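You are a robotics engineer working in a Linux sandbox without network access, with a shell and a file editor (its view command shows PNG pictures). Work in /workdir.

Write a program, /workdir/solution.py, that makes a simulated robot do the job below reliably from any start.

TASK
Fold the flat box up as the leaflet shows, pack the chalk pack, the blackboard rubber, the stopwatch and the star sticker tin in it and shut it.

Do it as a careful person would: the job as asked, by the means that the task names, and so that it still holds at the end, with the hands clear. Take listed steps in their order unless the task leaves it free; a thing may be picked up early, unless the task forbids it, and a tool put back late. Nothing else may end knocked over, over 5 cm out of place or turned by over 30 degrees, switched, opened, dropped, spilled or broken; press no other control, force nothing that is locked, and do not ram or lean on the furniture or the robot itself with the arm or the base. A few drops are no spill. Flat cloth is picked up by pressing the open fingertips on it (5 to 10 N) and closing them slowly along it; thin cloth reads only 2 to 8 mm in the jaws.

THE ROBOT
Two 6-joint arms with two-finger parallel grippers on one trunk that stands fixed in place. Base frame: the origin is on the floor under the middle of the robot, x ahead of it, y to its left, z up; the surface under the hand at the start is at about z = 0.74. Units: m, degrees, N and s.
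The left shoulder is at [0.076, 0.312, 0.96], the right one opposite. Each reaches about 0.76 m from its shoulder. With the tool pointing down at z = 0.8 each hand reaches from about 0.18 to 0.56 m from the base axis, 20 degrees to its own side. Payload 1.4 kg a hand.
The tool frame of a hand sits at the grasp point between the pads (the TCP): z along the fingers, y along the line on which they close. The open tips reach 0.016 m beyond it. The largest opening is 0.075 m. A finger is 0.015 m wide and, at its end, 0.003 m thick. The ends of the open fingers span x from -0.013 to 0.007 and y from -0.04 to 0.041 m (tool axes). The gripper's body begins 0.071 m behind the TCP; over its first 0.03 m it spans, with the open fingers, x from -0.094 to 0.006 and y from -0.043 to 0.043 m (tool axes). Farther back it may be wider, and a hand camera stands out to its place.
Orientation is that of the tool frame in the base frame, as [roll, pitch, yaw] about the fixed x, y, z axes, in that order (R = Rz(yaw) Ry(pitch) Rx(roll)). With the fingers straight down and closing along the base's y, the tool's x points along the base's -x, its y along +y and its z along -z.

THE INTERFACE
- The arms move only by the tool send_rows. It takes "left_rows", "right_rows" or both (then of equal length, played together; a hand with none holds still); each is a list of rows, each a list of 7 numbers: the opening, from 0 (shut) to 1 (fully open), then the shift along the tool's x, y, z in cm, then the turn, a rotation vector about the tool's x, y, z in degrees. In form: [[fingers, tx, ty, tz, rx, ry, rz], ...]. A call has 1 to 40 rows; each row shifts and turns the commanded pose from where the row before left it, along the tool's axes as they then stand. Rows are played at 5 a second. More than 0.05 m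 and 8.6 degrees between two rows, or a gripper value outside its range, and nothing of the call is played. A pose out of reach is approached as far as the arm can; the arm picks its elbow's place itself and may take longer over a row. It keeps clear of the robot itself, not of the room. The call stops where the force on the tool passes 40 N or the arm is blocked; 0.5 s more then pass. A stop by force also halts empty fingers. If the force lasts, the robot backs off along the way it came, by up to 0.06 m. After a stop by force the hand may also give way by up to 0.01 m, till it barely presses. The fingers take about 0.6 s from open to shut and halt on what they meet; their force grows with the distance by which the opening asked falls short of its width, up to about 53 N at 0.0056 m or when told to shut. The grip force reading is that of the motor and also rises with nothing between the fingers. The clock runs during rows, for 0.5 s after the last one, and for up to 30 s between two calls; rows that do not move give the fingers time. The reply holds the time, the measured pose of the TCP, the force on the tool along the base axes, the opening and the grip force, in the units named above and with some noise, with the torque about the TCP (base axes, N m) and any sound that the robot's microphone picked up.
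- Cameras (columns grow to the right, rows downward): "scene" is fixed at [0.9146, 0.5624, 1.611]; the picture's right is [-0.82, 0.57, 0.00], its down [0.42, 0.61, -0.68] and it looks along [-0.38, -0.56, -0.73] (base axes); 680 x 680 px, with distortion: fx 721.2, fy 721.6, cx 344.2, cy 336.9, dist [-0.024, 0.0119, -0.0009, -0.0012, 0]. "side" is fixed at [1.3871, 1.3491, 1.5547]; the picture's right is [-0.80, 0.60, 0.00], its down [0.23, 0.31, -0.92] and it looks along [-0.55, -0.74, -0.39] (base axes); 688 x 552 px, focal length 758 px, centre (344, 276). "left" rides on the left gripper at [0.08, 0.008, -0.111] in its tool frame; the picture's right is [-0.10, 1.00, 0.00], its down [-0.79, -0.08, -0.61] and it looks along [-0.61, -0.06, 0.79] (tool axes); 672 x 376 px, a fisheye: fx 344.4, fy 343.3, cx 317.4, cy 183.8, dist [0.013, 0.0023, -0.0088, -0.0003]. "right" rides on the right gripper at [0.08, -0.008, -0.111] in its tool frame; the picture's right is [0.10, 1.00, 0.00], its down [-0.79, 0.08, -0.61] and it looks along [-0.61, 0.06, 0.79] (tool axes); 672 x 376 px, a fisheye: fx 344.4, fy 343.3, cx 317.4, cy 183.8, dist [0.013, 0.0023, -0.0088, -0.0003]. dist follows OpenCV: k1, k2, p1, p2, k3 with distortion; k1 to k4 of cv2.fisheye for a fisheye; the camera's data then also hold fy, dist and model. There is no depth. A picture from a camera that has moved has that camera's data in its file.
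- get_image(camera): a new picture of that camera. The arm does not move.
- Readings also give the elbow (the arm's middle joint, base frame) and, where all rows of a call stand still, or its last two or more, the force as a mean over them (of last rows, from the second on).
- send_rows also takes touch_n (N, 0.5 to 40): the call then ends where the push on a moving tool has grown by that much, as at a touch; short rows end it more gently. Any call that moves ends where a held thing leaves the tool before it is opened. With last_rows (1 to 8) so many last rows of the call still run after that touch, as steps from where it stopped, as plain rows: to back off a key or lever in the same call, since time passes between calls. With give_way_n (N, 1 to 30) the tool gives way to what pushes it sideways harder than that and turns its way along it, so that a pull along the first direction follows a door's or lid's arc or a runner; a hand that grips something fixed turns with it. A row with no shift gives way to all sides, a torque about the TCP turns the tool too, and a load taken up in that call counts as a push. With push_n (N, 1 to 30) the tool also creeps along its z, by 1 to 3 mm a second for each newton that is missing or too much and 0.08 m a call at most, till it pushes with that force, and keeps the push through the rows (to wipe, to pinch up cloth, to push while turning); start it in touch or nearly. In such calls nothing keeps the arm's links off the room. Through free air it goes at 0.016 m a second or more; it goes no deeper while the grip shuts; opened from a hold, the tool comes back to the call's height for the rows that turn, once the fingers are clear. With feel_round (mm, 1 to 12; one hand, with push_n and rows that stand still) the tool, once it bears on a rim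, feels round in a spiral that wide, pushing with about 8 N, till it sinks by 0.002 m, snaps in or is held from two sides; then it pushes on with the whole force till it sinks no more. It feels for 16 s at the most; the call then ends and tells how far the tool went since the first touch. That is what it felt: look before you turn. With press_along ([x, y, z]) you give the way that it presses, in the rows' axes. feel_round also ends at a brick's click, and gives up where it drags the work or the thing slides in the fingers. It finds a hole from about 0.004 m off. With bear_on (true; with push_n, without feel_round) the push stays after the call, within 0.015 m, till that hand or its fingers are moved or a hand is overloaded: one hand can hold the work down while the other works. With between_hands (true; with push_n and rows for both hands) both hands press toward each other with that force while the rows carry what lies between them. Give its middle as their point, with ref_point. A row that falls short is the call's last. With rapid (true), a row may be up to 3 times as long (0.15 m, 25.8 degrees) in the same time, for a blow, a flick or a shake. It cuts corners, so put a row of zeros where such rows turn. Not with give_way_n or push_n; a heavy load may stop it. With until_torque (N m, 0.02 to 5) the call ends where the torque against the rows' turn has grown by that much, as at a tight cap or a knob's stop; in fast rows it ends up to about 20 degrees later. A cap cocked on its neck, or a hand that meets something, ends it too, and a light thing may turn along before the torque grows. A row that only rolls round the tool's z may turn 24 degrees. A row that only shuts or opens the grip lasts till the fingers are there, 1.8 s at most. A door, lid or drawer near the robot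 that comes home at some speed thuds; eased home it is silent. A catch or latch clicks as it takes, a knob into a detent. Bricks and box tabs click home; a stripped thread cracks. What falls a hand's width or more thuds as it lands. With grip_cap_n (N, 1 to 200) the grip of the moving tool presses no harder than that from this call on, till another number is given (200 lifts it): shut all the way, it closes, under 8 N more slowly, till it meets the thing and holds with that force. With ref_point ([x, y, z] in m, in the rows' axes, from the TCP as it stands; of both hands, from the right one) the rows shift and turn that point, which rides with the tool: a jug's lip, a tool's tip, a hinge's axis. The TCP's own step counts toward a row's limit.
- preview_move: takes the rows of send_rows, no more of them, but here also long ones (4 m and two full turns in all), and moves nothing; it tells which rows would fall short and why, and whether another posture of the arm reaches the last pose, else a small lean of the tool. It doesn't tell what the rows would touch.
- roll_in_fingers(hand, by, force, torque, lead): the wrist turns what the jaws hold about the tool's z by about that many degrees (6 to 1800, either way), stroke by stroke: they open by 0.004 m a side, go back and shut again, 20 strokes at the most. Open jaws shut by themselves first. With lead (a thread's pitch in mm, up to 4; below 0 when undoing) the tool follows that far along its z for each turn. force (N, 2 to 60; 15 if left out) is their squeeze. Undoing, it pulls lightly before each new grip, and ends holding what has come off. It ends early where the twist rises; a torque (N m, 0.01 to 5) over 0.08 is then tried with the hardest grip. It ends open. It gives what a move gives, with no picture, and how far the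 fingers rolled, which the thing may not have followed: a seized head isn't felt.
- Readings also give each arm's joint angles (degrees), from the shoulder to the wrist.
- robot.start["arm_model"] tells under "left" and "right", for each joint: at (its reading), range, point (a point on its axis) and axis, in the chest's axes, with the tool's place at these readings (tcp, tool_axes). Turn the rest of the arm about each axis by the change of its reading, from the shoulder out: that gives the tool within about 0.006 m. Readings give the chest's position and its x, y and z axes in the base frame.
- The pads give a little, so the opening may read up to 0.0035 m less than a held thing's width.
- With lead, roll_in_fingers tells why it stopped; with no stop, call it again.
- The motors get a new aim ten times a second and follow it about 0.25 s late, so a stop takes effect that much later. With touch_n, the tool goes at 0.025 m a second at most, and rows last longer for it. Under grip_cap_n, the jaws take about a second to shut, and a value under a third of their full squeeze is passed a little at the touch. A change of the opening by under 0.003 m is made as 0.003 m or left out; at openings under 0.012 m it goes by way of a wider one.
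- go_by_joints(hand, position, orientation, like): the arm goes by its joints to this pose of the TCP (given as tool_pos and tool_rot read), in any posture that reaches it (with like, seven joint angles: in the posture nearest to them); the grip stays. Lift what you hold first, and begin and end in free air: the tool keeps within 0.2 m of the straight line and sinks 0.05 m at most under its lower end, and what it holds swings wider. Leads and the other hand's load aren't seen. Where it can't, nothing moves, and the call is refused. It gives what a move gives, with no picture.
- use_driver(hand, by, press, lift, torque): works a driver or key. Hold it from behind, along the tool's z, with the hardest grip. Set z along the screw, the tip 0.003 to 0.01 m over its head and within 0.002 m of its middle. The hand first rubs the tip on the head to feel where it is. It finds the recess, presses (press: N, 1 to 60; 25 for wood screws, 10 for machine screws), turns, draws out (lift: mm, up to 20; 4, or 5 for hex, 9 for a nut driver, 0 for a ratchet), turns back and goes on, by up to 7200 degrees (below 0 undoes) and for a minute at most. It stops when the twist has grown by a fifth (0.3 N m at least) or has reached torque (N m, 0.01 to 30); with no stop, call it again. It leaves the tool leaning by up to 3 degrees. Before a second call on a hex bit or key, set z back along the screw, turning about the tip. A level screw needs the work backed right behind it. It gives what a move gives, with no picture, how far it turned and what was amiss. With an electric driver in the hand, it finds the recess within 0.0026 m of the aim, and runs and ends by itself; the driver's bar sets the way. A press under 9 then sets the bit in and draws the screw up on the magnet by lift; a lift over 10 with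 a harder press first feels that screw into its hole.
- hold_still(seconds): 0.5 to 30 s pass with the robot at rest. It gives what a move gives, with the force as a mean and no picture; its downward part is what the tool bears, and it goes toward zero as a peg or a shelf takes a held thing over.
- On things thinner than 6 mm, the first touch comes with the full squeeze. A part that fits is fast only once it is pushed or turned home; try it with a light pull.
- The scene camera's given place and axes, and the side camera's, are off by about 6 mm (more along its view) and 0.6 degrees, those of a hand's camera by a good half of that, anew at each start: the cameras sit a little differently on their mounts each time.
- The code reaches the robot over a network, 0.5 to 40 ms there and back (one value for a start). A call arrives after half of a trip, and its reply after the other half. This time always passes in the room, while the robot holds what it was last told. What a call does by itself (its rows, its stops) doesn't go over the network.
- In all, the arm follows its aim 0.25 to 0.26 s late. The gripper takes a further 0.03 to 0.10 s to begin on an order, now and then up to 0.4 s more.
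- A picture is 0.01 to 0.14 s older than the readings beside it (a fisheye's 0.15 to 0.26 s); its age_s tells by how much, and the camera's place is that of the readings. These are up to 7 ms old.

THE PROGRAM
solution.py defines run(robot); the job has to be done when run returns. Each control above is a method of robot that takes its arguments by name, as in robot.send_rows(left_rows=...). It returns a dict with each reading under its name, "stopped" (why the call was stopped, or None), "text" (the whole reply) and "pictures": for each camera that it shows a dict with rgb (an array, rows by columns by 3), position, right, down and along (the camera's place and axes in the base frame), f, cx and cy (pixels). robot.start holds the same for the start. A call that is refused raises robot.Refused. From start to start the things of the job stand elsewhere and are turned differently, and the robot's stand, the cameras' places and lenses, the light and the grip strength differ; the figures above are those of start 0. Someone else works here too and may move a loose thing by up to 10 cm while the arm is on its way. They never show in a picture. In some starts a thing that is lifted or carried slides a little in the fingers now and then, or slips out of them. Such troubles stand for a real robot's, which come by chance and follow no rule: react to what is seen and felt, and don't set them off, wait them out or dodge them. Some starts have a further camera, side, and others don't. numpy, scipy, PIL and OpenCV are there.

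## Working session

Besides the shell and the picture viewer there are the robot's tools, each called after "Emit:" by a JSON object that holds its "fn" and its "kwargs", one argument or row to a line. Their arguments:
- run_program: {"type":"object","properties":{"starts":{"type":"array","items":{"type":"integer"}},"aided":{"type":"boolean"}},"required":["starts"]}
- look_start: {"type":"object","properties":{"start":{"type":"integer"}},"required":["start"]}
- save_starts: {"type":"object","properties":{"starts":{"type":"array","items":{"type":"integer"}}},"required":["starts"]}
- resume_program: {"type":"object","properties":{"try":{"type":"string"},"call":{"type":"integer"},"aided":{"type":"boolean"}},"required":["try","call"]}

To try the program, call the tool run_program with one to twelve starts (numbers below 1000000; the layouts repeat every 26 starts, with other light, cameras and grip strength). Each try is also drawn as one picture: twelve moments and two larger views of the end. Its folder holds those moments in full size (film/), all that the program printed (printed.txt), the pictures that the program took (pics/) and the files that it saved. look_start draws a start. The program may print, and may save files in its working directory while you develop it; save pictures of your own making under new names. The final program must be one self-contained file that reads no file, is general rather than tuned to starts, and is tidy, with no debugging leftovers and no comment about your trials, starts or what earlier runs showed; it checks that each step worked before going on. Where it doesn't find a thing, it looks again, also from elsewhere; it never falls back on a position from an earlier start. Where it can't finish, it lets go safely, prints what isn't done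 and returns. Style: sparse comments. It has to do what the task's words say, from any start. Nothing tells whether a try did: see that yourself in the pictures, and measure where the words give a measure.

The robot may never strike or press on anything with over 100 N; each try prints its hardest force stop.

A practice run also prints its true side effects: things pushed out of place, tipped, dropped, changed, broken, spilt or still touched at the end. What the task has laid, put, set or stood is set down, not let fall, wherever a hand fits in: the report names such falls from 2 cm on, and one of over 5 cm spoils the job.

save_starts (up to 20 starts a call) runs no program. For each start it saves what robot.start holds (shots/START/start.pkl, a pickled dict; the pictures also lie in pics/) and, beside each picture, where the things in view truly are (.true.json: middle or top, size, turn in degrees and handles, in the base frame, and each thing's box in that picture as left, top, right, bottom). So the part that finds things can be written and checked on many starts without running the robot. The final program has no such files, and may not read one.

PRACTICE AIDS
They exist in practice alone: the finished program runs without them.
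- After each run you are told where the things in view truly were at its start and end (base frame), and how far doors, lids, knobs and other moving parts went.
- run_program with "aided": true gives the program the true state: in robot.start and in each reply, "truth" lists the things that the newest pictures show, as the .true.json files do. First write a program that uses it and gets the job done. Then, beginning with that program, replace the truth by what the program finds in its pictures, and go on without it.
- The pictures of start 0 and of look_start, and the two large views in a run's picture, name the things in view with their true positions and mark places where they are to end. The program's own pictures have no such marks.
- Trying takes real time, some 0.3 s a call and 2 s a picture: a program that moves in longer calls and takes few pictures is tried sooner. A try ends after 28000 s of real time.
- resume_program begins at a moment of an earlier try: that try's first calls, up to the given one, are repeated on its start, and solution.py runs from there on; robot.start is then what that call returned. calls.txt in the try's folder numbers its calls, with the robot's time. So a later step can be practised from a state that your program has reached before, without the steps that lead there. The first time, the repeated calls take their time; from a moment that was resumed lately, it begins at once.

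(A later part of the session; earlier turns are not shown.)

```bash
cd /workdir && export OMP_NUM_THREADS=1 OPENBLAS_NUM_THREADS=1 && python fin.py && wc solution.py && mkdir -p bak/fin2 && cp core.py plan.py sight.py job.py fold.py lid.py pack.py main.py solution.py bak/fin2/
```

```text
2592 lines; long: []
  2591  16050 130866 solution.py
```

Emit:
{"fn": "run_program", "kwargs": {
  "starts": [118,119,120,121,122,123,124,125]
}}

```text
start 118: the program ran to its end; ended at 1688 s after 1049 calls; force stops 0; side effects: none; picture: runs/110_start118/film.png
truly, at the start (base frame, m): flat box middle [0.364, -0.112, 0.741], turned -132.0 degrees; chalk pack middle [0.488, 0.113, 0.754], turned 51.0 degrees; flat box inside top [0.366, -0.113, 0.743], turned -132.0 degrees; blackboard rubber middle [0.558, 0.051, 0.754], turned 44.0 degrees; stopwatch middle [0.563, 0.197, 0.753], turned 58.0 degrees; star sticker tin middle [0.633, 0.132, 0.753], turned 33.0 degrees; flat box right front ear middle [0.196, -0.131, 0.741], turned to -0.0 degrees (shut 90.0, open 0.0); flat box left front ear middle [0.365, 0.057, 0.741], turned to -0.0 degrees (shut 90.0, open 0.0); flat box front wall middle [0.282, -0.038, 0.741], turned to -0.0 degrees (shut 90.0, open 0.0); flat box wall top middle [0.261, -0.019, 0.741], turned to -0.0 degrees (shut 90.0, open 0.0); flat box right side middle [0.28, -0.206, 0.741], turned to 0.0 degrees (shut 90.0, open 0.0); flat box inner wall middle [0.241, -0.001, 0.741], turned to -0.0 degrees (shut 90.0, open 0.0); flat box left side middle [0.449, -0.018, 0.741], turned to 0.0 degrees (shut 90.0, open 0.0); flat box right back ear middle [0.362, -0.28, 0.741], turned to 0.0 degrees (shut 90.0, open 0.0); flat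 box back wall middle [0.447, -0.187, 0.741], turned to -0.0 degrees (shut 90.0, open 0.0); desk things tray middle [0.558, 0.119, 0.746], turned 48.0 degrees
truly, at the end (base frame, m): flat box middle [0.344, -0.097, 0.741], turned -120.0 degrees; chalk pack middle [0.335, -0.051, 0.753], turned -120.0 degrees; flat box inside top [0.346, -0.098, 0.743], turned -120.0 degrees; blackboard rubber middle [0.394, -0.079, 0.753], turned -120.0 degrees; stopwatch middle [0.291, -0.124, 0.752], turned 47.0 degrees; star sticker tin middle [0.345, -0.157, 0.752], turned -59.0 degrees; flat box right back ear middle [0.379, -0.203, 0.766], turned to 90.0 degrees (shut 90.0, open 0.0); flat box right side middle [0.293, -0.185, 0.766], turned to 89.7 degrees (shut 90.0, open 0.0); flat box right lid wing middle [0.297, -0.183, 0.768], turned to 87.9 degrees (shut 90.0, open 0.0); flat box back wall middle [0.419, -0.141, 0.766], turned to 90.3 degrees (shut 90.0, open 0.0); flat box lid middle [0.348, -0.1, 0.787], turned to 92.2 degrees (shut 90.0, open 0.0); flat box right front ear middle [0.236, -0.118, 0.766], turned to 89.6 degrees (shut 90.0, open 0.0); flat box wall top middle [0.272, -0.055, 0.791], turned to 82.4 degrees (shut 90.0, open 0.0); flat box left back ear middle [0.453, -0.075, 0.766], turned to 90.0 degrees (shut 90.0, open 0.0); flat box lid flap middle [0.282, -0.061, 0.764], turned to 99.7 degrees (shut 90.0, open 0.0); flat box inner wall middle [0.275, -0.057, 0.767], turned to 96.7 degrees (shut 90.0, open 0.0)
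truly, parts that move: flat box right front ear turns from 90 (shut) to 0 (open) degrees: -0 at the start, -28.1 to 137.7 on the way, 89.6 at the end; flat box left front ear turns from 90 (shut) to 0 (open) degrees: -0 at the start, -76.5 to 139 on the way, 89.6 at the end; flat box front wall turns from 90 (shut) to 0 (open) degrees: -0 at the start, -1.8 to 90.6 on the way, 89.5 at the end; flat box wall top turns from 90 (shut) to 0 (open) degrees: -0 at the start, -0.1 to 98.6 on the way, 82.4 at the end; flat box right side turns from 90 (shut) to 0 (open) degrees: 0 at the start, 0 to 146.8 on the way, 89.7 at the end; flat box inner wall turns from 90 (shut) to 0 (open) degrees: -0 at the start, -0 to 109.9 on the way, 96.7 at the end; flat box left side turns from 90 (shut) to 0 (open) degrees: 0 at the start, 0 to 160.2 on the way, 90.3 at the end; flat box right back ear turns from 90 (shut) to 0 (open) degrees: 0 at the start, -28 to 152 on the way, 90 at the end
The box is folded, packed and shut.

start 119: the program ran to its end; ended at 1963 s after 1201 calls; force stops 1, the hardest at 40 N; side effects: none; picture: runs/110_start119/film.png
truly, at the start (base frame, m): flat box middle [0.372, -0.145, 0.741], turned -139.0 degrees; chalk pack middle [0.554, 0.128, 0.754], turned -7.0 degrees; flat box inside top [0.373, -0.146, 0.743], turned -139.0 degrees; blackboard rubber middle [0.54, 0.036, 0.754], turned -14.0 degrees; stopwatch middle [0.666, 0.109, 0.753], turned 0.0 degrees; star sticker tin middle [0.648, 0.016, 0.753], turned -25.0 degrees; flat box right side middle [0.276, -0.227, 0.741], turned to 0.0 degrees (shut 90.0, open 0.0); flat box back wall middle [0.444, -0.229, 0.741], turned to -0.0 degrees (shut 90.0,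 open 0.0); flat box right back ear middle [0.348, -0.311, 0.741], turned to 0.0 degrees (shut 90.0, open 0.0); flat box left front ear middle [0.394, 0.023, 0.741], turned to -0.0 degrees (shut 90.0, open 0.0); flat box front wall middle [0.299, -0.061, 0.741], turned to -0.0 degrees (shut 90.0, open 0.0); flat box right front ear middle [0.203, -0.142, 0.741], turned to -0.0 degrees (shut 90.0, open 0.0); flat box inner wall middle [0.263, -0.019, 0.741], turned to -0.0 degrees (shut 90.0, open 0.0); flat box wall top middle [0.281, -0.039, 0.741], turned to -0.0 degrees (shut 90.0, open 0.0); flat box left side middle [0.467, -0.063, 0.741], turned to 0.0 degrees (shut 90.0, open 0.0); flat box left back ear middle [0.539, -0.147, 0.741], turned to 0.0 degrees (shut 90.0, open 0.0)
truly, at the end (base frame, m): flat box middle [0.342, -0.111, 0.741], turned -115.0 degrees; chalk pack middle [0.334, -0.061, 0.753], turned -115.0 degrees; flat box inside top [0.344, -0.111, 0.743], turned -115.0 degrees; blackboard rubber middle [0.391, -0.09, 0.753], turned -114.0 degrees; stopwatch middle [0.3, -0.145, 0.752], turned -10.0 degrees; star sticker tin middle [0.353, -0.17, 0.752], turned -96.0 degrees; flat box right back ear middle [0.387, -0.213, 0.766], turned to 90.0 degrees (shut 90.0, open 0.0); flat box right side middle [0.3, -0.203, 0.766], turned to 90.1 degrees (shut 90.0, open 0.0); flat box right lid wing middle [0.303, -0.2, 0.768], turned to 87.9 degrees (shut 90.0, open 0.0); leaflet middle [0.65, -0.492, 0.873], turned -140.0 degrees; flat box back wall middle [0.421, -0.147, 0.766], turned to 90.3 degrees (shut 90.0, open 0.0); flat box lid middle [0.346, -0.113, 0.787], turned to 92.2 degrees (shut 90.0, open 0.0); flat box right front ear middle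 [0.236, -0.141, 0.766], turned to 89.6 degrees (shut 90.0, open 0.0); flat box wall top middle [0.266, -0.076, 0.791], turned to 82.7 degrees (shut 90.0, open 0.0); flat box lid flap middle [0.277, -0.08, 0.763], turned to 100.2 degrees (shut 90.0, open 0.0); flat box inner wall middle [0.27, -0.077, 0.767], turned to 96.4 degrees (shut 90.0, open 0.0)
truly, parts that move: flat box right side turns from 90 (shut) to 0 (open) degrees: 0 at the start, 0 to 147 on the way, 90.1 at the end; flat box back wall turns from 90 (shut) to 0 (open) degrees: -0 at the start, -2.1 to 90.5 on the way, 90.3 at the end; flat box right back ear turns from 90 (shut) to 0 (open) degrees: 0 at the start, -29 to 152.1 on the way, 90 at the end; flat box left front ear turns from 90 (shut) to 0 (open) degrees: -0 at the start, -76.5 to 140.3 on the way, 89.6 at the end; flat box front wall turns from 90 (shut) to 0 (open) degrees: -0 at the start, -1.9 to 90.6 on the way, 89.5 at the end; flat box right front ear turns from 90 (shut) to 0 (open) degrees: -0 at the start, -29.1 to 139.9 on the way, 89.6 at the end; flat box inner wall turns from 90 (shut) to 0 (open) degrees: -0 at the start, -0 to 110 on the way, 96.4 at the end; flat box wall top turns from 90 (shut) to 0 (open) degrees: -0 at the start, -0.1 to 98.4 on the way, 82.7 at the end
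The box is folded, packed and shut.

start 120: the program ran to its end; ended at 1867 s after 1182 calls; force stops 0; side effects: none; picture: runs/110_start120/film.png
truly, at the start (base frame, m): flat box middle [0.405, -0.113, 0.741], turned -146.0 degrees; chalk pack middle [0.544, 0.218, 0.754], turned 2.0 degrees; flat box inside top [0.406, -0.114, 0.743], turned -146.0 degrees; blackboard rubber middle [0.545, 0.125, 0.754], turned -5.0 degrees; stopwatch middle [0.658, 0.217, 0.753], turned 9.0 degrees; star sticker tin middle [0.655, 0.122, 0.753], turned -16.0 degrees; flat box right side middle [0.301, -0.183, 0.741], turned to 0.0 degrees (shut 90.0, open 0.0); flat box right front ear middle [0.238, -0.09, 0.741], turned to -0.0 degrees (shut 90.0, open 0.0); flat box front wall middle [0.343, -0.02, 0.741], turned to -0.0 degrees (shut 90.0, open 0.0); flat box wall top middle [0.327, 0.003, 0.741], turned to -0.0 degrees (shut 90.0, open 0.0); flat box inner wall middle [0.312, 0.025, 0.741], turned to -0.0 degrees (shut 90.0, open 0.0); flat box left front ear middle [0.447, 0.051, 0.741], turned to -0.0 degrees (shut 90.0, open 0.0); flat box right back ear middle [0.363, -0.275, 0.741], turned to 0.0 degrees (shut 90.0, open 0.0); flat box back wall middle [0.468, -0.205, 0.741], turned to -0.0 degrees (shut 90.0, open 0.0); flat box left side middle [0.51, -0.042, 0.741], turned to 0.0 degrees (shut 90.0, open 0.0); desk things tray middle [0.596, 0.169, 0.746], turned -1.0 degrees
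truly, at the end (base frame, m): flat box middle [0.343, -0.096, 0.741], turned -120.0 degrees; chalk pack middle [0.335, -0.047, 0.753], turned -120.0 degrees; flat box inside top [0.344, -0.097, 0.743], turned -120.0 degrees; blackboard rubber middle [0.394, -0.077, 0.753], turned -120.0 degrees; stopwatch middle [0.292, -0.12, 0.752], turned -17.0 degrees; star sticker tin middle [0.347, -0.159, 0.752], turned -74.0 degrees; flat box right back ear middle [0.378, -0.202, 0.766], turned to 90.0 degrees (shut 90.0, open 0.0); flat box right side middle [0.292, -0.184, 0.766], turned to 90.1 degrees (shut 90.0, open 0.0); flat box right lid wing middle [0.296, -0.182, 0.768], turned to 87.9 degrees (shut 90.0, open 0.0); leaflet middle [0.659, -0.495, 0.873], turned -142.0 degrees; flat box back wall middle [0.418, -0.14, 0.766], turned to 90.3 degrees (shut 90.0, open 0.0); flat box lid middle [0.347, -0.099, 0.787], turned to 92.2 degrees (shut 90.0, open 0.0); flat box right front ear middle [0.234, -0.117, 0.766], turned to 89.6 degrees (shut 90.0, open 0.0); flat box wall top middle [0.27, -0.055, 0.791], turned to 81.3 degrees (shut 90.0, open 0.0); flat box left back ear middle [0.452, -0.074, 0.766], turned to 90.0 degrees (shut 90.0, open 0.0); desk things tray middle [0.592, 0.166, 0.746], turned -1.0 degrees
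truly, parts that move: flat box right side turns from 90 (shut) to 0 (open) degrees: 0 at the start, 0 to 149.1 on the way, 90.1 at the end; flat box right front ear turns from 90 (shut) to 0 (open) degrees: -0 at the start, -38.6 to 139.7 on the way, 89.6 at the end; flat box front wall turns from 90 (shut) to 0 (open) degrees: -0 at the start, -1.4 to 90.6 on the way, 89.5 at the end; flat box wall top turns from 90 (shut) to 0 (open) degrees: -0 at the start, -0.1 to 98.6 on the way, 81.3 at the end; flat box inner wall turns from 90 (shut) to 0 (open) degrees: -0 at the start, -0 to 110 on the way, 97.8 at the end; flat box left front ear turns from 90 (shut) to 0 (open) degrees: -0 at the start, -76.4 to 140.4 on the way, 89.6 at the end; flat box right back ear turns from 90 (shut) to 0 (open) degrees: 0 at the start, -38.5 to 153 on the way, 90 at the end; flat box back wall turns from 90 (shut) to 0 (open) degrees: -0 at the start, -5.7 to 90.5 on the way, 90.3 at the end
The box is folded, packed and shut.

start 121: the program ran to its end; ended at 2161 s after 1445 calls; force stops 1, the hardest at 41 N; side effects: none; picture: runs/110_start121/film.png
truly, at the start (base frame, m): flat box middle [0.364, -0.149, 0.741], turned -119.0 degrees; chalk pack middle [0.55, 0.078, 0.754], turned 56.0 degrees; flat box inside top [0.365, -0.15, 0.743], turned -119.0 degrees; blackboard rubber middle [0.626, 0.024, 0.754], turned 49.0 degrees; stopwatch middle [0.617, 0.17, 0.753], turned 63.0 degrees; star sticker tin middle [0.692, 0.112, 0.753], turned 38.0 degrees; flat box front wall middle [0.267, -0.095, 0.741], turned to -0.0 degrees (shut 90.0, open 0.0); flat box wall top middle [0.242, -0.081, 0.741], turned to -0.0 degrees (shut 90.0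, open 0.0); flat box inner wall middle [0.218, -0.068, 0.741], turned to -0.0 degrees (shut 90.0, open 0.0); flat box right front ear middle [0.204, -0.204, 0.741], turned to -0.0 degrees (shut 90.0, open 0.0); flat box right side middle [0.303, -0.259, 0.741], turned to 0.0 degrees (shut 90.0, open 0.0); flat box left front ear middle [0.327, 0.016, 0.741], turned to -0.0 degrees (shut 90.0, open 0.0); flat box left side middle [0.425, -0.039, 0.741], turned to 0.0 degrees (shut 90.0, open 0.0); flat box back wall middle [0.461, -0.203, 0.741], turned to -0.0 degrees (shut 90.0, open 0.0); flat box right back ear middle [0.4, -0.313, 0.741], turned to 0.0 degrees (shut 90.0, open 0.0); flat box left back ear middle [0.522, -0.092, 0.741], turned to 0.0 degrees (shut 90.0, open 0.0)
truly, at the end (base frame, m): flat box middle [0.339, -0.103, 0.741], turned -119.0 degrees; chalk pack middle [0.333, -0.057, 0.753], turned -119.0 degrees; flat box inside top [0.341, -0.104, 0.743], turned -119.0 degrees; blackboard rubber middle [0.387, -0.091, 0.753], turned -119.0 degrees; stopwatch middle [0.29, -0.131, 0.752], turned 3.0 degrees; star sticker tin middle [0.345, -0.163, 0.752], turned -74.0 degrees; flat box right back ear middle [0.375, -0.208, 0.766], turned to 90.0 degrees (shut 90.0, open 0.0); flat box right side middle [0.289, -0.192, 0.766], turned to 89.7 degrees (shut 90.0, open 0.0); flat box right lid wing middle [0.293, -0.189, 0.768], turned to 87.9 degrees (shut 90.0, open 0.0); flat box back wall middle [0.415, -0.145, 0.766], turned to 90.4 degrees (shut 90.0, open 0.0); flat box lid middle [0.343, -0.105, 0.787], turned to 92.2 degrees (shut 90.0, open 0.0); flat box right front ear middle [0.231, -0.125, 0.766], turned to 89.6 degrees (shut 90.0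, open 0.0); leaflet middle [0.709, -0.537, 0.873], turned -136.0 degrees; flat box wall top middle [0.267, -0.062, 0.791], turned to 85.7 degrees (shut 90.0, open 0.0); flat box lid flap middle [0.277, -0.068, 0.763], turned to 100.9 degrees (shut 90.0, open 0.0); flat box left back ear middle [0.448, -0.079, 0.766], turned to 90.0 degrees (shut 90.0, open 0.0)
truly, parts that move: flat box front wall turns from 90 (shut) to 0 (open) degrees: -0 at the start, -2.4 to 90.6 on the way, 89.4 at the end; flat box wall top turns from 90 (shut) to 0 (open) degrees: -0 at the start, -0.1 to 98.6 on the way, 85.7 at the end; flat box inner wall turns from 90 (shut) to 0 (open) degrees: -0 at the start, -0 to 99 on the way, 93.5 at the end; flat box right front ear turns from 90 (shut) to 0 (open) degrees: -0 at the start, -32 to 140 on the way, 89.6 at the end; flat box right side turns from 90 (shut) to 0 (open) degrees: 0 at the start, 0 to 147.6 on the way, 89.7 at the end; flat box left front ear turns from 90 (shut) to 0 (open) degrees: -0 at the start, -76 to 140.6 on the way, 89.6 at the end; flat box left side turns from 90 (shut) to 0 (open) degrees: 0 at the start, 0 to 160 on the way, 90.1 at the end; flat box back wall turns from 90 (shut) to 0 (open) degrees: -0 at the start, -0 to 90.5 on the way, 90.4 at the end
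The box is folded, packed and shut.

start 122: the program ran to its end; ended at 1878 s after 1136 calls; force stops 1, the hardest at 40 N; side effects: none; picture: runs/110_start122/film.png
truly, at the start (base frame, m): flat box middle [0.328, 0.156, 0.741], turned -100.0 degrees; chalk pack middle [0.406, 0.564, 0.754], turned 15.0 degrees; flat box inside top [0.33, 0.156, 0.743], turned -100.0 degrees; blackboard rubber middle [0.427, 0.473, 0.754], turned 8.0 degrees; stopwatch middle [0.517, 0.587, 0.753], turned 22.0 degrees; star sticker tin middle [0.535, 0.494, 0.753], turned -3.0 degrees; flat box right side middle [0.306, 0.032, 0.741], turned to 0.0 degrees (shut 90.0, open 0.0); flat box right front ear middle [0.195, 0.052, 0.741], turned to -0.0 degrees (shut 90.0, open 0.0); flat box right back ear middle [0.415, 0.013, 0.741], turned to 0.0 degrees (shut 90.0, open 0.0); flat box front wall middle [0.219, 0.176, 0.741], turned to -0.0 degrees (shut 90.0, open 0.0); flat box wall top middle [0.191, 0.181, 0.741], turned to -0.0 degrees (shut 90.0, open 0.0); flat box inner wall middle [0.165, 0.186, 0.741], turned to -0.0 degrees (shut 90.0, open 0.0); flat box back wall middle [0.438, 0.137, 0.741], turned to -0.0 degrees (shut 90.0, open 0.0); flat box right lid wing middle [0.525, 0.003, 0.741], turned to 0.0 degrees (shut 90.0, open 0.0); desk things tray middle [0.467, 0.527, 0.746], turned 12.0 degrees; flat box left side middle [0.351, 0.281, 0.741], turned to 0.0 degrees (shut 90.0, open 0.0)
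truly, at the end (base frame, m): flat box middle [0.337, -0.096, 0.741], turned -121.0 degrees; chalk pack middle [0.333, -0.045, 0.753], turned -121.0 degrees; flat box inside top [0.339, -0.097, 0.743], turned -121.0 degrees; blackboard rubber middle [0.386, -0.083, 0.753], turned -121.0 degrees; stopwatch middle [0.288, -0.125, 0.752], turned -14.0 degrees; star sticker tin middle [0.34, -0.157, 0.752], turned -115.0 degrees; desk things tray middle [0.467, 0.527, 0.746], turned 12.0 degrees; flat box right lid wing middle [0.289, -0.181, 0.768], turned to 87.9 degrees (shut 90.0, open 0.0); flat box right side middle [0.285, -0.183, 0.766], turned to 90.2 degrees (shut 90.0, open 0.0); flat box back wall middle [0.411, -0.141, 0.766], turned to 90.3 degrees (shut 90.0, open 0.0); flat box lid middle [0.341, -0.099, 0.787], turned to 92.2 degrees (shut 90.0, open 0.0); flat box right front ear middle [0.229, -0.115, 0.766], turned to 89.6 degrees (shut 90.0, open 0.0); flat box wall top middle [0.266, -0.053, 0.791], turned to 81.5 degrees (shut 90.0, open 0.0); flat box left back ear middle [0.447, -0.076, 0.766], turned to 90.4 degrees (shut 90.0, open 0.0); flat box lid flap middle [0.276, -0.059, 0.764], turned to 99.6 degrees (shut 90.0, open 0.0); flat box inner wall middle [0.269, -0.055, 0.767], turned to 97.5 degrees (shut 90.0, open 0.0)
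truly, parts that move: flat box right side turns from 90 (shut) to 0 (open) degrees: 0 at the start, 0 to 148.5 on the way, 90.2 at the end; flat box right front ear turns from 90 (shut) to 0 (open) degrees: -0 at the start, -35.9 to 140.1 on the way, 89.6 at the end; flat box right back ear turns from 90 (shut) to 0 (open) degrees: 0 at the start, -35.9 to 152 on the way, 90.1 at the end; flat box front wall turns from 90 (shut) to 0 (open) degrees: -0 at the start, -1.9 to 90.6 on the way, 89.5 at the end; flat box wall top turns from 90 (shut) to 0 (open) degrees: -0 at the start, -0.1 to 98.6 on the way, 81.5 at the end; flat box inner wall turns from 90 (shut) to 0 (open) degrees: -0 at the start, -0 to 110.2 on the way, 97.5 at the end; flat box back wall turns from 90 (shut) to 0 (open) degrees: -0 at the start, -2.1 to 90.5 on the way, 90.3 at the end; flat box right lid wing turns from 90 (shut) to 0 (open) degrees: 0 at the start, -0.1 to 117.8 on the way, 87.9 at the end
The box is folded, packed and shut.

start 123: the program ran to its end; ended at 1812 s after 1100 calls; force stops 0; side effects: none; picture: runs/110_start123/film.png
truly, at the start (base frame, m): flat box middle [0.449, -0.06, 0.741], turned -134.0 degrees; chalk pack middle [0.662, 0.128, 0.754], turned 138.0 degrees; flat box inside top [0.451, -0.061, 0.743], turned -134.0 degrees; blackboard rubber middle [0.727, 0.195, 0.754], turned 131.0 degrees; stopwatch middle [0.582, 0.208, 0.753], turned 145.0 degrees; star sticker tin middle [0.651, 0.274, 0.753], turned 120.0 degrees; flat box right front ear middle [0.281, -0.073, 0.741], turned to -0.0 degrees (shut 90.0, open 0.0); flat box right side middle [0.362, -0.151, 0.741], turned to 0.0 degrees (shut 90.0, open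 0.0); flat box front wall middle [0.369, 0.017, 0.741], turned to -0.0 degrees (shut 90.0, open 0.0); flat box wall top middle [0.349, 0.037, 0.741], turned to -0.0 degrees (shut 90.0, open 0.0); flat box inner wall middle [0.329, 0.056, 0.741], turned to -0.0 degrees (shut 90.0, open 0.0); flat box left front ear middle [0.455, 0.109, 0.741], turned to -0.0 degrees (shut 90.0, open 0.0); flat box right back ear middle [0.442, -0.227, 0.741], turned to 0.0 degrees (shut 90.0, open 0.0); flat box back wall middle [0.53, -0.136, 0.741], turned to -0.0 degrees (shut 90.0, open 0.0); flat box left side middle [0.537, 0.032, 0.741], turned to 0.0 degrees (shut 90.0, open 0.0); flat box right lid wing middle [0.529, -0.296, 0.741], turned to 0.0 degrees (shut 90.0, open 0.0)
truly, at the end (base frame, m): flat box middle [0.336, -0.106, 0.741], turned -119.0 degrees; chalk pack middle [0.332, -0.054, 0.753], turned 62.0 degrees; flat box inside top [0.337, -0.107, 0.743], turned -119.0 degrees; blackboard rubber middle [0.383, -0.094, 0.753], turned 61.0 degrees; stopwatch middle [0.291, -0.13, 0.752], turned -29.0 degrees; star sticker tin middle [0.342, -0.164, 0.752], turned 27.0 degrees; flat box right back ear middle [0.373, -0.211, 0.766], turned to 90.0 degrees (shut 90.0, open 0.0); flat box right side middle [0.287, -0.196, 0.766], turned to 90.1 degrees (shut 90.0, open 0.0); flat box right lid wing middle [0.291, -0.193, 0.768], turned to 87.9 degrees (shut 90.0, open 0.0); flat box back wall middle [0.412, -0.148, 0.766], turned to 90.4 degrees (shut 90.0, open 0.0); flat box lid middle [0.34, -0.109, 0.787], turned to 92.2 degrees (shut 90.0, open 0.0); flat box right front ear middle [0.228, -0.13, 0.766], turned to 89.6 degrees (shut 90.0, open 0.0); flat box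 wall top middle [0.262, -0.066, 0.791], turned to 83.8 degrees (shut 90.0, open 0.0); flat box lid flap middle [0.272, -0.072, 0.763], turned to 100.3 degrees (shut 90.0, open 0.0); flat box inner wall middle [0.266, -0.068, 0.767], turned to 95.3 degrees (shut 90.0, open 0.0); flat box left back ear middle [0.444, -0.081, 0.766], turned to 90.1 degrees (shut 90.0, open 0.0)
truly, parts that move: flat box right front ear turns from 90 (shut) to 0 (open) degrees: -0 at the start, -71.3 to 139.9 on the way, 89.6 at the end; flat box right side turns from 90 (shut) to 0 (open) degrees: 0 at the start, 0 to 158.5 on the way, 90.1 at the end; flat box front wall turns from 90 (shut) to 0 (open) degrees: -0 at the start, -2.3 to 90.6 on the way, 89.4 at the end; flat box wall top turns from 90 (shut) to 0 (open) degrees: -0 at the start, -0.2 to 98.5 on the way, 83.8 at the end; flat box inner wall turns from 90 (shut) to 0 (open) degrees: -0 at the start, -0 to 99.4 on the way, 95.3 at the end; flat box left front ear turns from 90 (shut) to 0 (open) degrees: -0 at the start, -75.5 to 139.7 on the way, 89.6 at the end; flat box right back ear turns from 90 (shut) to 0 (open) degrees: 0 at the start, -71.3 to 151.9 on the way, 90 at the end; flat box back wall turns from 90 (shut) to 0 (open) degrees: -0 at the start, -4.3 to 90.5 on the way, 90.4 at the end
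The box is folded, packed and shut.

start 124: the program did not end by itself; ended at 130 s after 82 calls; force stops 0; side effects: none; picture: runs/110_start124/film.png
truly, at the start (base frame, m): flat box middle [0.368, -0.204, 0.741], turned -157.0 degrees; chalk pack middle [0.61, -0.086, 0.754], turned 104.0 degrees; flat box inside top [0.368, -0.206, 0.743], turned -157.0 degrees; blackboard rubber middle [0.701, -0.066, 0.754], turned 97.0 degrees; stopwatch middle [0.587, 0.025, 0.753], turned 111.0 degrees; star sticker tin middle [0.68, 0.042, 0.753], turned 86.0 degrees; flat box back wall middle [0.41, -0.307, 0.741], turned to -0.0 degrees (shut 90.0, open 0.0); flat box right side middle [0.251, -0.252, 0.741], turned to 0.0 degrees (shut 90.0, open 0.0); flat box right back ear middle [0.294, -0.355, 0.741], turned to 0.0 degrees (shut 90.0, open 0.0); flat box front wall middle [0.325, -0.101, 0.741], turned to -0.0 degrees (shut 90.0, open 0.0); flat box left side middle [0.484, -0.156, 0.741], turned to 0.0 degrees (shut 90.0, open 0.0); flat box right front ear middle [0.208, -0.148, 0.741], turned to -0.0 degrees (shut 90.0, open 0.0); flat box wall top middle [0.314, -0.076, 0.741], turned to -0.0 degrees (shut 90.0, open 0.0); flat box left back ear middle [0.526, -0.258, 0.741], turned to 0.0 degrees (shut 90.0, open 0.0); flat box inner wall middle [0.304, -0.05, 0.741], turned to -0.0 degrees (shut 90.0, open 0.0); flat box lid middle [0.451, -0.405, 0.741], turned to 0.0 degrees (shut 90.0, open 0.0)
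truly, at the end (base frame, m): flat box middle [0.368, -0.204, 0.741], turned -157.0 degrees; chalk pack middle [0.61, -0.086, 0.754], turned 104.0 degrees; flat box inside top [0.368, -0.206, 0.743], turned -157.0 degrees; blackboard rubber middle [0.701, -0.066, 0.754], turned 97.0 degrees; stopwatch middle [0.587, 0.025, 0.753], turned 111.0 degrees; star sticker tin middle [0.68, 0.042, 0.753], turned 86.0 degrees; flat box back wall middle [0.41, -0.307, 0.741], turned to -0.0 degrees (shut 90.0, open 0.0); flat box right back ear middle [0.294, -0.355, 0.741], turned to 0.0 degrees (shut 90.0, open 0.0); flat box right side middle [0.251, -0.252, 0.741], turned to 0.0 degrees (shut 90.0, open 0.0); flat box lid middle [0.451, -0.405, 0.741], turned to 0.0 degrees (shut 90.0, open 0.0); flat box left back ear middle [0.526, -0.258, 0.741], turned to 0.0 degrees (shut 90.0, open 0.0); flat box left side middle [0.484, -0.156, 0.741], turned to 0.0 degrees (shut 90.0, open 0.0); flat box front wall middle [0.325, -0.101, 0.741], turned to -0.0 degrees (shut 90.0, open 0.0); flat box right lid wing middle [0.345, -0.452, 0.741], turned to 0.0 degrees (shut 90.0, open 0.0); flat box right front ear middle [0.208, -0.148, 0.741], turned to -0.0 degrees (shut 90.0, open 0.0); flat box wall top middle [0.314, -0.076, 0.741], turned to -0.0 degrees (shut 90.0, open 0.0)
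truly, parts that move: flat box back wall turns from 90 (shut) to 0 (open) degrees: -0 at the start, -0 to -0 on the way, -0 at the end; flat box right side turns from 90 (shut) to 0 (open) degrees: 0 at the start, 0 to 0 on the way, 0 at the end; flat box right back ear turns from 90 (shut) to 0 (open) degrees: 0 at the start, 0 to 0 on the way, 0 at the end; flat box front wall turns from 90 (shut) to 0 (open) degrees: -0 at the start, -0 to -0 on the way, -0 at the end; flat box left side turns from 90 (shut) to 0 (open) degrees: 0 at the start, 0 to 0 on the way, 0 at the end; flat box right front ear turns from 90 (shut) to 0 (open) degrees: -0 at the start, -0 to -0 on the way, -0 at the end; flat box wall top turns from 90 (shut) to 0 (open) degrees: -0 at the start, -0 to -0 on the way, -0 at the end; flat box left back ear turns from 90 (shut) to 0 (open) degrees: 0 at the start, 0 to 0 on the way, 0 at the end

start 125: the program ran to its end; ended at 1827 s after 1119 calls; force stops 0; side effects: none; picture: runs/110_start125/film.png
truly, at the start (base frame, m): flat box middle [0.382, -0.114, 0.741], turned -128.0 degrees; chalk pack middle [0.654, 0.284, 0.754], turned -44.0 degrees; flat box inside top [0.383, -0.115, 0.743], turned -128.0 degrees; blackboard rubber middle [0.587, 0.219, 0.754], turned -51.0 degrees; stopwatch middle [0.732, 0.202, 0.753], turned -37.0 degrees; star sticker tin middle [0.661, 0.138, 0.753], turned -62.0 degrees; flat box front wall middle [0.294, -0.046, 0.741], turned to -0.0 degrees (shut 90.0, open 0.0); flat box wall top middle [0.272, -0.029, 0.741], turned to -0.0 degrees (shut 90.0, open 0.0); flat box inner wall middle [0.25, -0.013, 0.741], turned to -0.0 degrees (shut 90.0, open 0.0); flat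 box right front ear middle [0.216, -0.145, 0.741], turned to -0.0 degrees (shut 90.0, open 0.0); flat box left front ear middle [0.37, 0.054, 0.741], turned to -0.0 degrees (shut 90.0, open 0.0); flat box right side middle [0.305, -0.214, 0.741], turned to 0.0 degrees (shut 90.0, open 0.0); flat box left side middle [0.459, -0.014, 0.741], turned to 0.0 degrees (shut 90.0, open 0.0); flat box back wall middle [0.47, -0.182, 0.741], turned to -0.0 degrees (shut 90.0, open 0.0); flat box right back ear middle [0.393, -0.282, 0.741], turned to 0.0 degrees (shut 90.0, open 0.0); flat box left back ear middle [0.547, -0.082, 0.741], turned to 0.0 degrees (shut 90.0, open 0.0)
truly, at the end (base frame, m): flat box middle [0.35, -0.105, 0.741], turned -120.0 degrees; chalk pack middle [0.34, -0.057, 0.753], turned -121.0 degrees; flat box inside top [0.352, -0.106, 0.743], turned -120.0 degrees; blackboard rubber middle [0.395, -0.09, 0.753], turned -119.0 degrees; stopwatch middle [0.307, -0.148, 0.759], turned -107.0 degrees; star sticker tin middle [0.354, -0.168, 0.752], turned -111.0 degrees; flat box right back ear middle [0.385, -0.211, 0.766], turned to 90.0 degrees (shut 90.0, open 0.0); flat box right side middle [0.299, -0.193, 0.766], turned to 90.2 degrees (shut 90.0, open 0.0); flat box right lid wing middle [0.303, -0.191, 0.768], turned to 87.9 degrees (shut 90.0, open 0.0); flat box back wall middle [0.425, -0.149, 0.766], turned to 90.3 degrees (shut 90.0, open 0.0); flat box lid middle [0.354, -0.107, 0.787], turned to 92.2 degrees (shut 90.0, open 0.0); flat box right front ear middle [0.242, -0.125, 0.766], turned to 89.6 degrees (shut 90.0, open 0.0); flat box wall top middle [0.278, -0.063, 0.791], turned to 83.7 degrees (shut 90.0, open 0.0); flat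 box lid flap middle [0.288, -0.069, 0.764], turned to 99.9 degrees (shut 90.0, open 0.0); flat box left back ear middle [0.459, -0.083, 0.766], turned to 90.0 degrees (shut 90.0, open 0.0); flat box inner wall middle [0.281, -0.065, 0.767], turned to 95.4 degrees (shut 90.0, open 0.0)
truly, parts that move: flat box front wall turns from 90 (shut) to 0 (open) degrees: -0 at the start, -2.4 to 90.6 on the way, 89.4 at the end; flat box wall top turns from 90 (shut) to 0 (open) degrees: -0 at the start, -0.1 to 98.4 on the way, 83.7 at the end; flat box inner wall turns from 90 (shut) to 0 (open) degrees: -0 at the start, -0 to 99.4 on the way, 95.4 at the end; flat box right front ear turns from 90 (shut) to 0 (open) degrees: -0 at the start, -40.4 to 139.5 on the way, 89.6 at the end; flat box left front ear turns from 90 (shut) to 0 (open) degrees: -0 at the start, -76.2 to 139.9 on the way, 89.6 at the end; flat box right side turns from 90 (shut) to 0 (open) degrees: 0 at the start, 0 to 149.6 on the way, 90.2 at the end; flat box left side turns from 90 (shut) to 0 (open) degrees: 0 at the start, 0 to 160.1 on the way, 90.1 at the end; flat box back wall turns from 90 (shut) to 0 (open) degrees: -0 at the start, -2.1 to 90.5 on the way, 90.3 at the end
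The box is folded, packed and shut.
```

```bash
cd /workdir; ls -la runs/110_start124 runs/110_start124/pics | head -40; cat runs/110_start124/printed.txt; tail -25 runs/110_start124/calls.txt; free -g; nproc
```

```text
runs/110_start124:
total 1236
drwxr-xr-x   4 agent agent    4096 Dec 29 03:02 .
drwxr-xr-x 204 agent agent    4096 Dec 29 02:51 ..
-rw-r--r--   1 agent agent    1732 Jan  1  1970 calls.txt
drwxr-xr-x   2 agent agent    4096 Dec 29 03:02 film
-rw-r--r--   1 agent agent 1111131 Jan  1  1970 film.png
drwxr-xr-x   2 agent agent    4096 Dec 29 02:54 pics
-rw-r--r--   1 agent agent       0 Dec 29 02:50 printed.txt
-rw-r--r--   1 agent agent  130866 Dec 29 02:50 solution.py

runs/110_start124/pics:
total 8492
drwxr-xr-x 2 agent agent   4096 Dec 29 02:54 .
drwxr-xr-x 4 agent agent   4096 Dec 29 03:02 ..
-rw-r--r-- 1 agent agent    274 Jan  1  1970 000_left.json
-rw-r--r-- 1 agent agent 337937 Jan  1  1970 000_left.png
-rw-r--r-- 1 agent agent    274 Jan  1  1970 000_right.json
-rw-r--r-- 1 agent agent 314965 Jan  1  1970 000_right.png
-rw-r--r-- 1 agent agent    277 Jan  1  1970 000_scene.json
-rw-r--r-- 1 agent agent 568773 Jan  1  1970 000_scene.png
-rw-r--r-- 1 agent agent    196 Jan  1  1970 000_side.json
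-rw-r--r-- 1 agent agent 510177 Jan  1  1970 000_side.png
-rw-r--r-- 1 agent agent    277 Jan  1  1970 005_scene.json
-rw-r--r-- 1 agent agent 574264 Jan  1  1970 005_scene.png
-rw-r--r-- 1 agent agent    273 Jan  1  1970 010_left.json
-rw-r--r-- 1 agent agent 328239 Jan  1  1970 010_left.png
-rw-r--r-- 1 agent agent    276 Jan  1  1970 015_left.json
-rw-r--r-- 1 agent agent 330521 Jan  1  1970 015_left.png
-rw-r--r-- 1 agent agent    276 Jan  1  1970 020_left.json
-rw-r--r-- 1 agent agent 325711 Jan  1  1970 020_left.png
-rw-r--r-- 1 agent agent    276 Jan  1  1970 025_left.json
-rw-r--r-- 1 agent agent 328630 Jan  1  1970 025_left.png
-rw-r--r-- 1 agent agent    276 Jan  1  1970 030_left.json
-rw-r--r-- 1 agent agent 327269 Jan  1  1970 030_left.png
-rw-r--r-- 1 agent agent    275 Jan  1  1970 035_left.json
-rw-r--r-- 1 agent agent 335475 Jan  1  1970 035_left.png
-rw-r--r-- 1 agent agent    276 Jan  1  1970 040_left.json
-rw-r--r-- 1 agent agent 318663 Jan  1  1970 040_left.png
-rw-r--r-- 1 agent agent    273 Jan  1  1970 045_left.json
58 97.4 s hold_still
59 97.4 s get_image
60 98.4 s preview_move
61 100.5 s send_rows
62 101.5 s hold_still
63 101.5 s get_image
64 102.5 s preview_move
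65 105.8 s send_rows
66 106.8 s hold_still
67 106.8 s get_image
68 107.7 s preview_move
69 110.4 s send_rows
70 111.4 s hold_still
71 111.4 s get_image
72 112.3 s preview_move
73 118.8 s send_rows
74 119.8 s hold_still
75 119.8 s get_image
76 120.8 s preview_move
77 124.9 s send_rows
78 125.9 s hold_still
79 125.9 s get_image
80 126.8 s preview_move
81 130.3 s send_rows
82 130.3 s get_image
               total        used        free      shared  buff/cache   available
Mem:               3           0           3           0           0           3
Swap:              0           0           0
2
```

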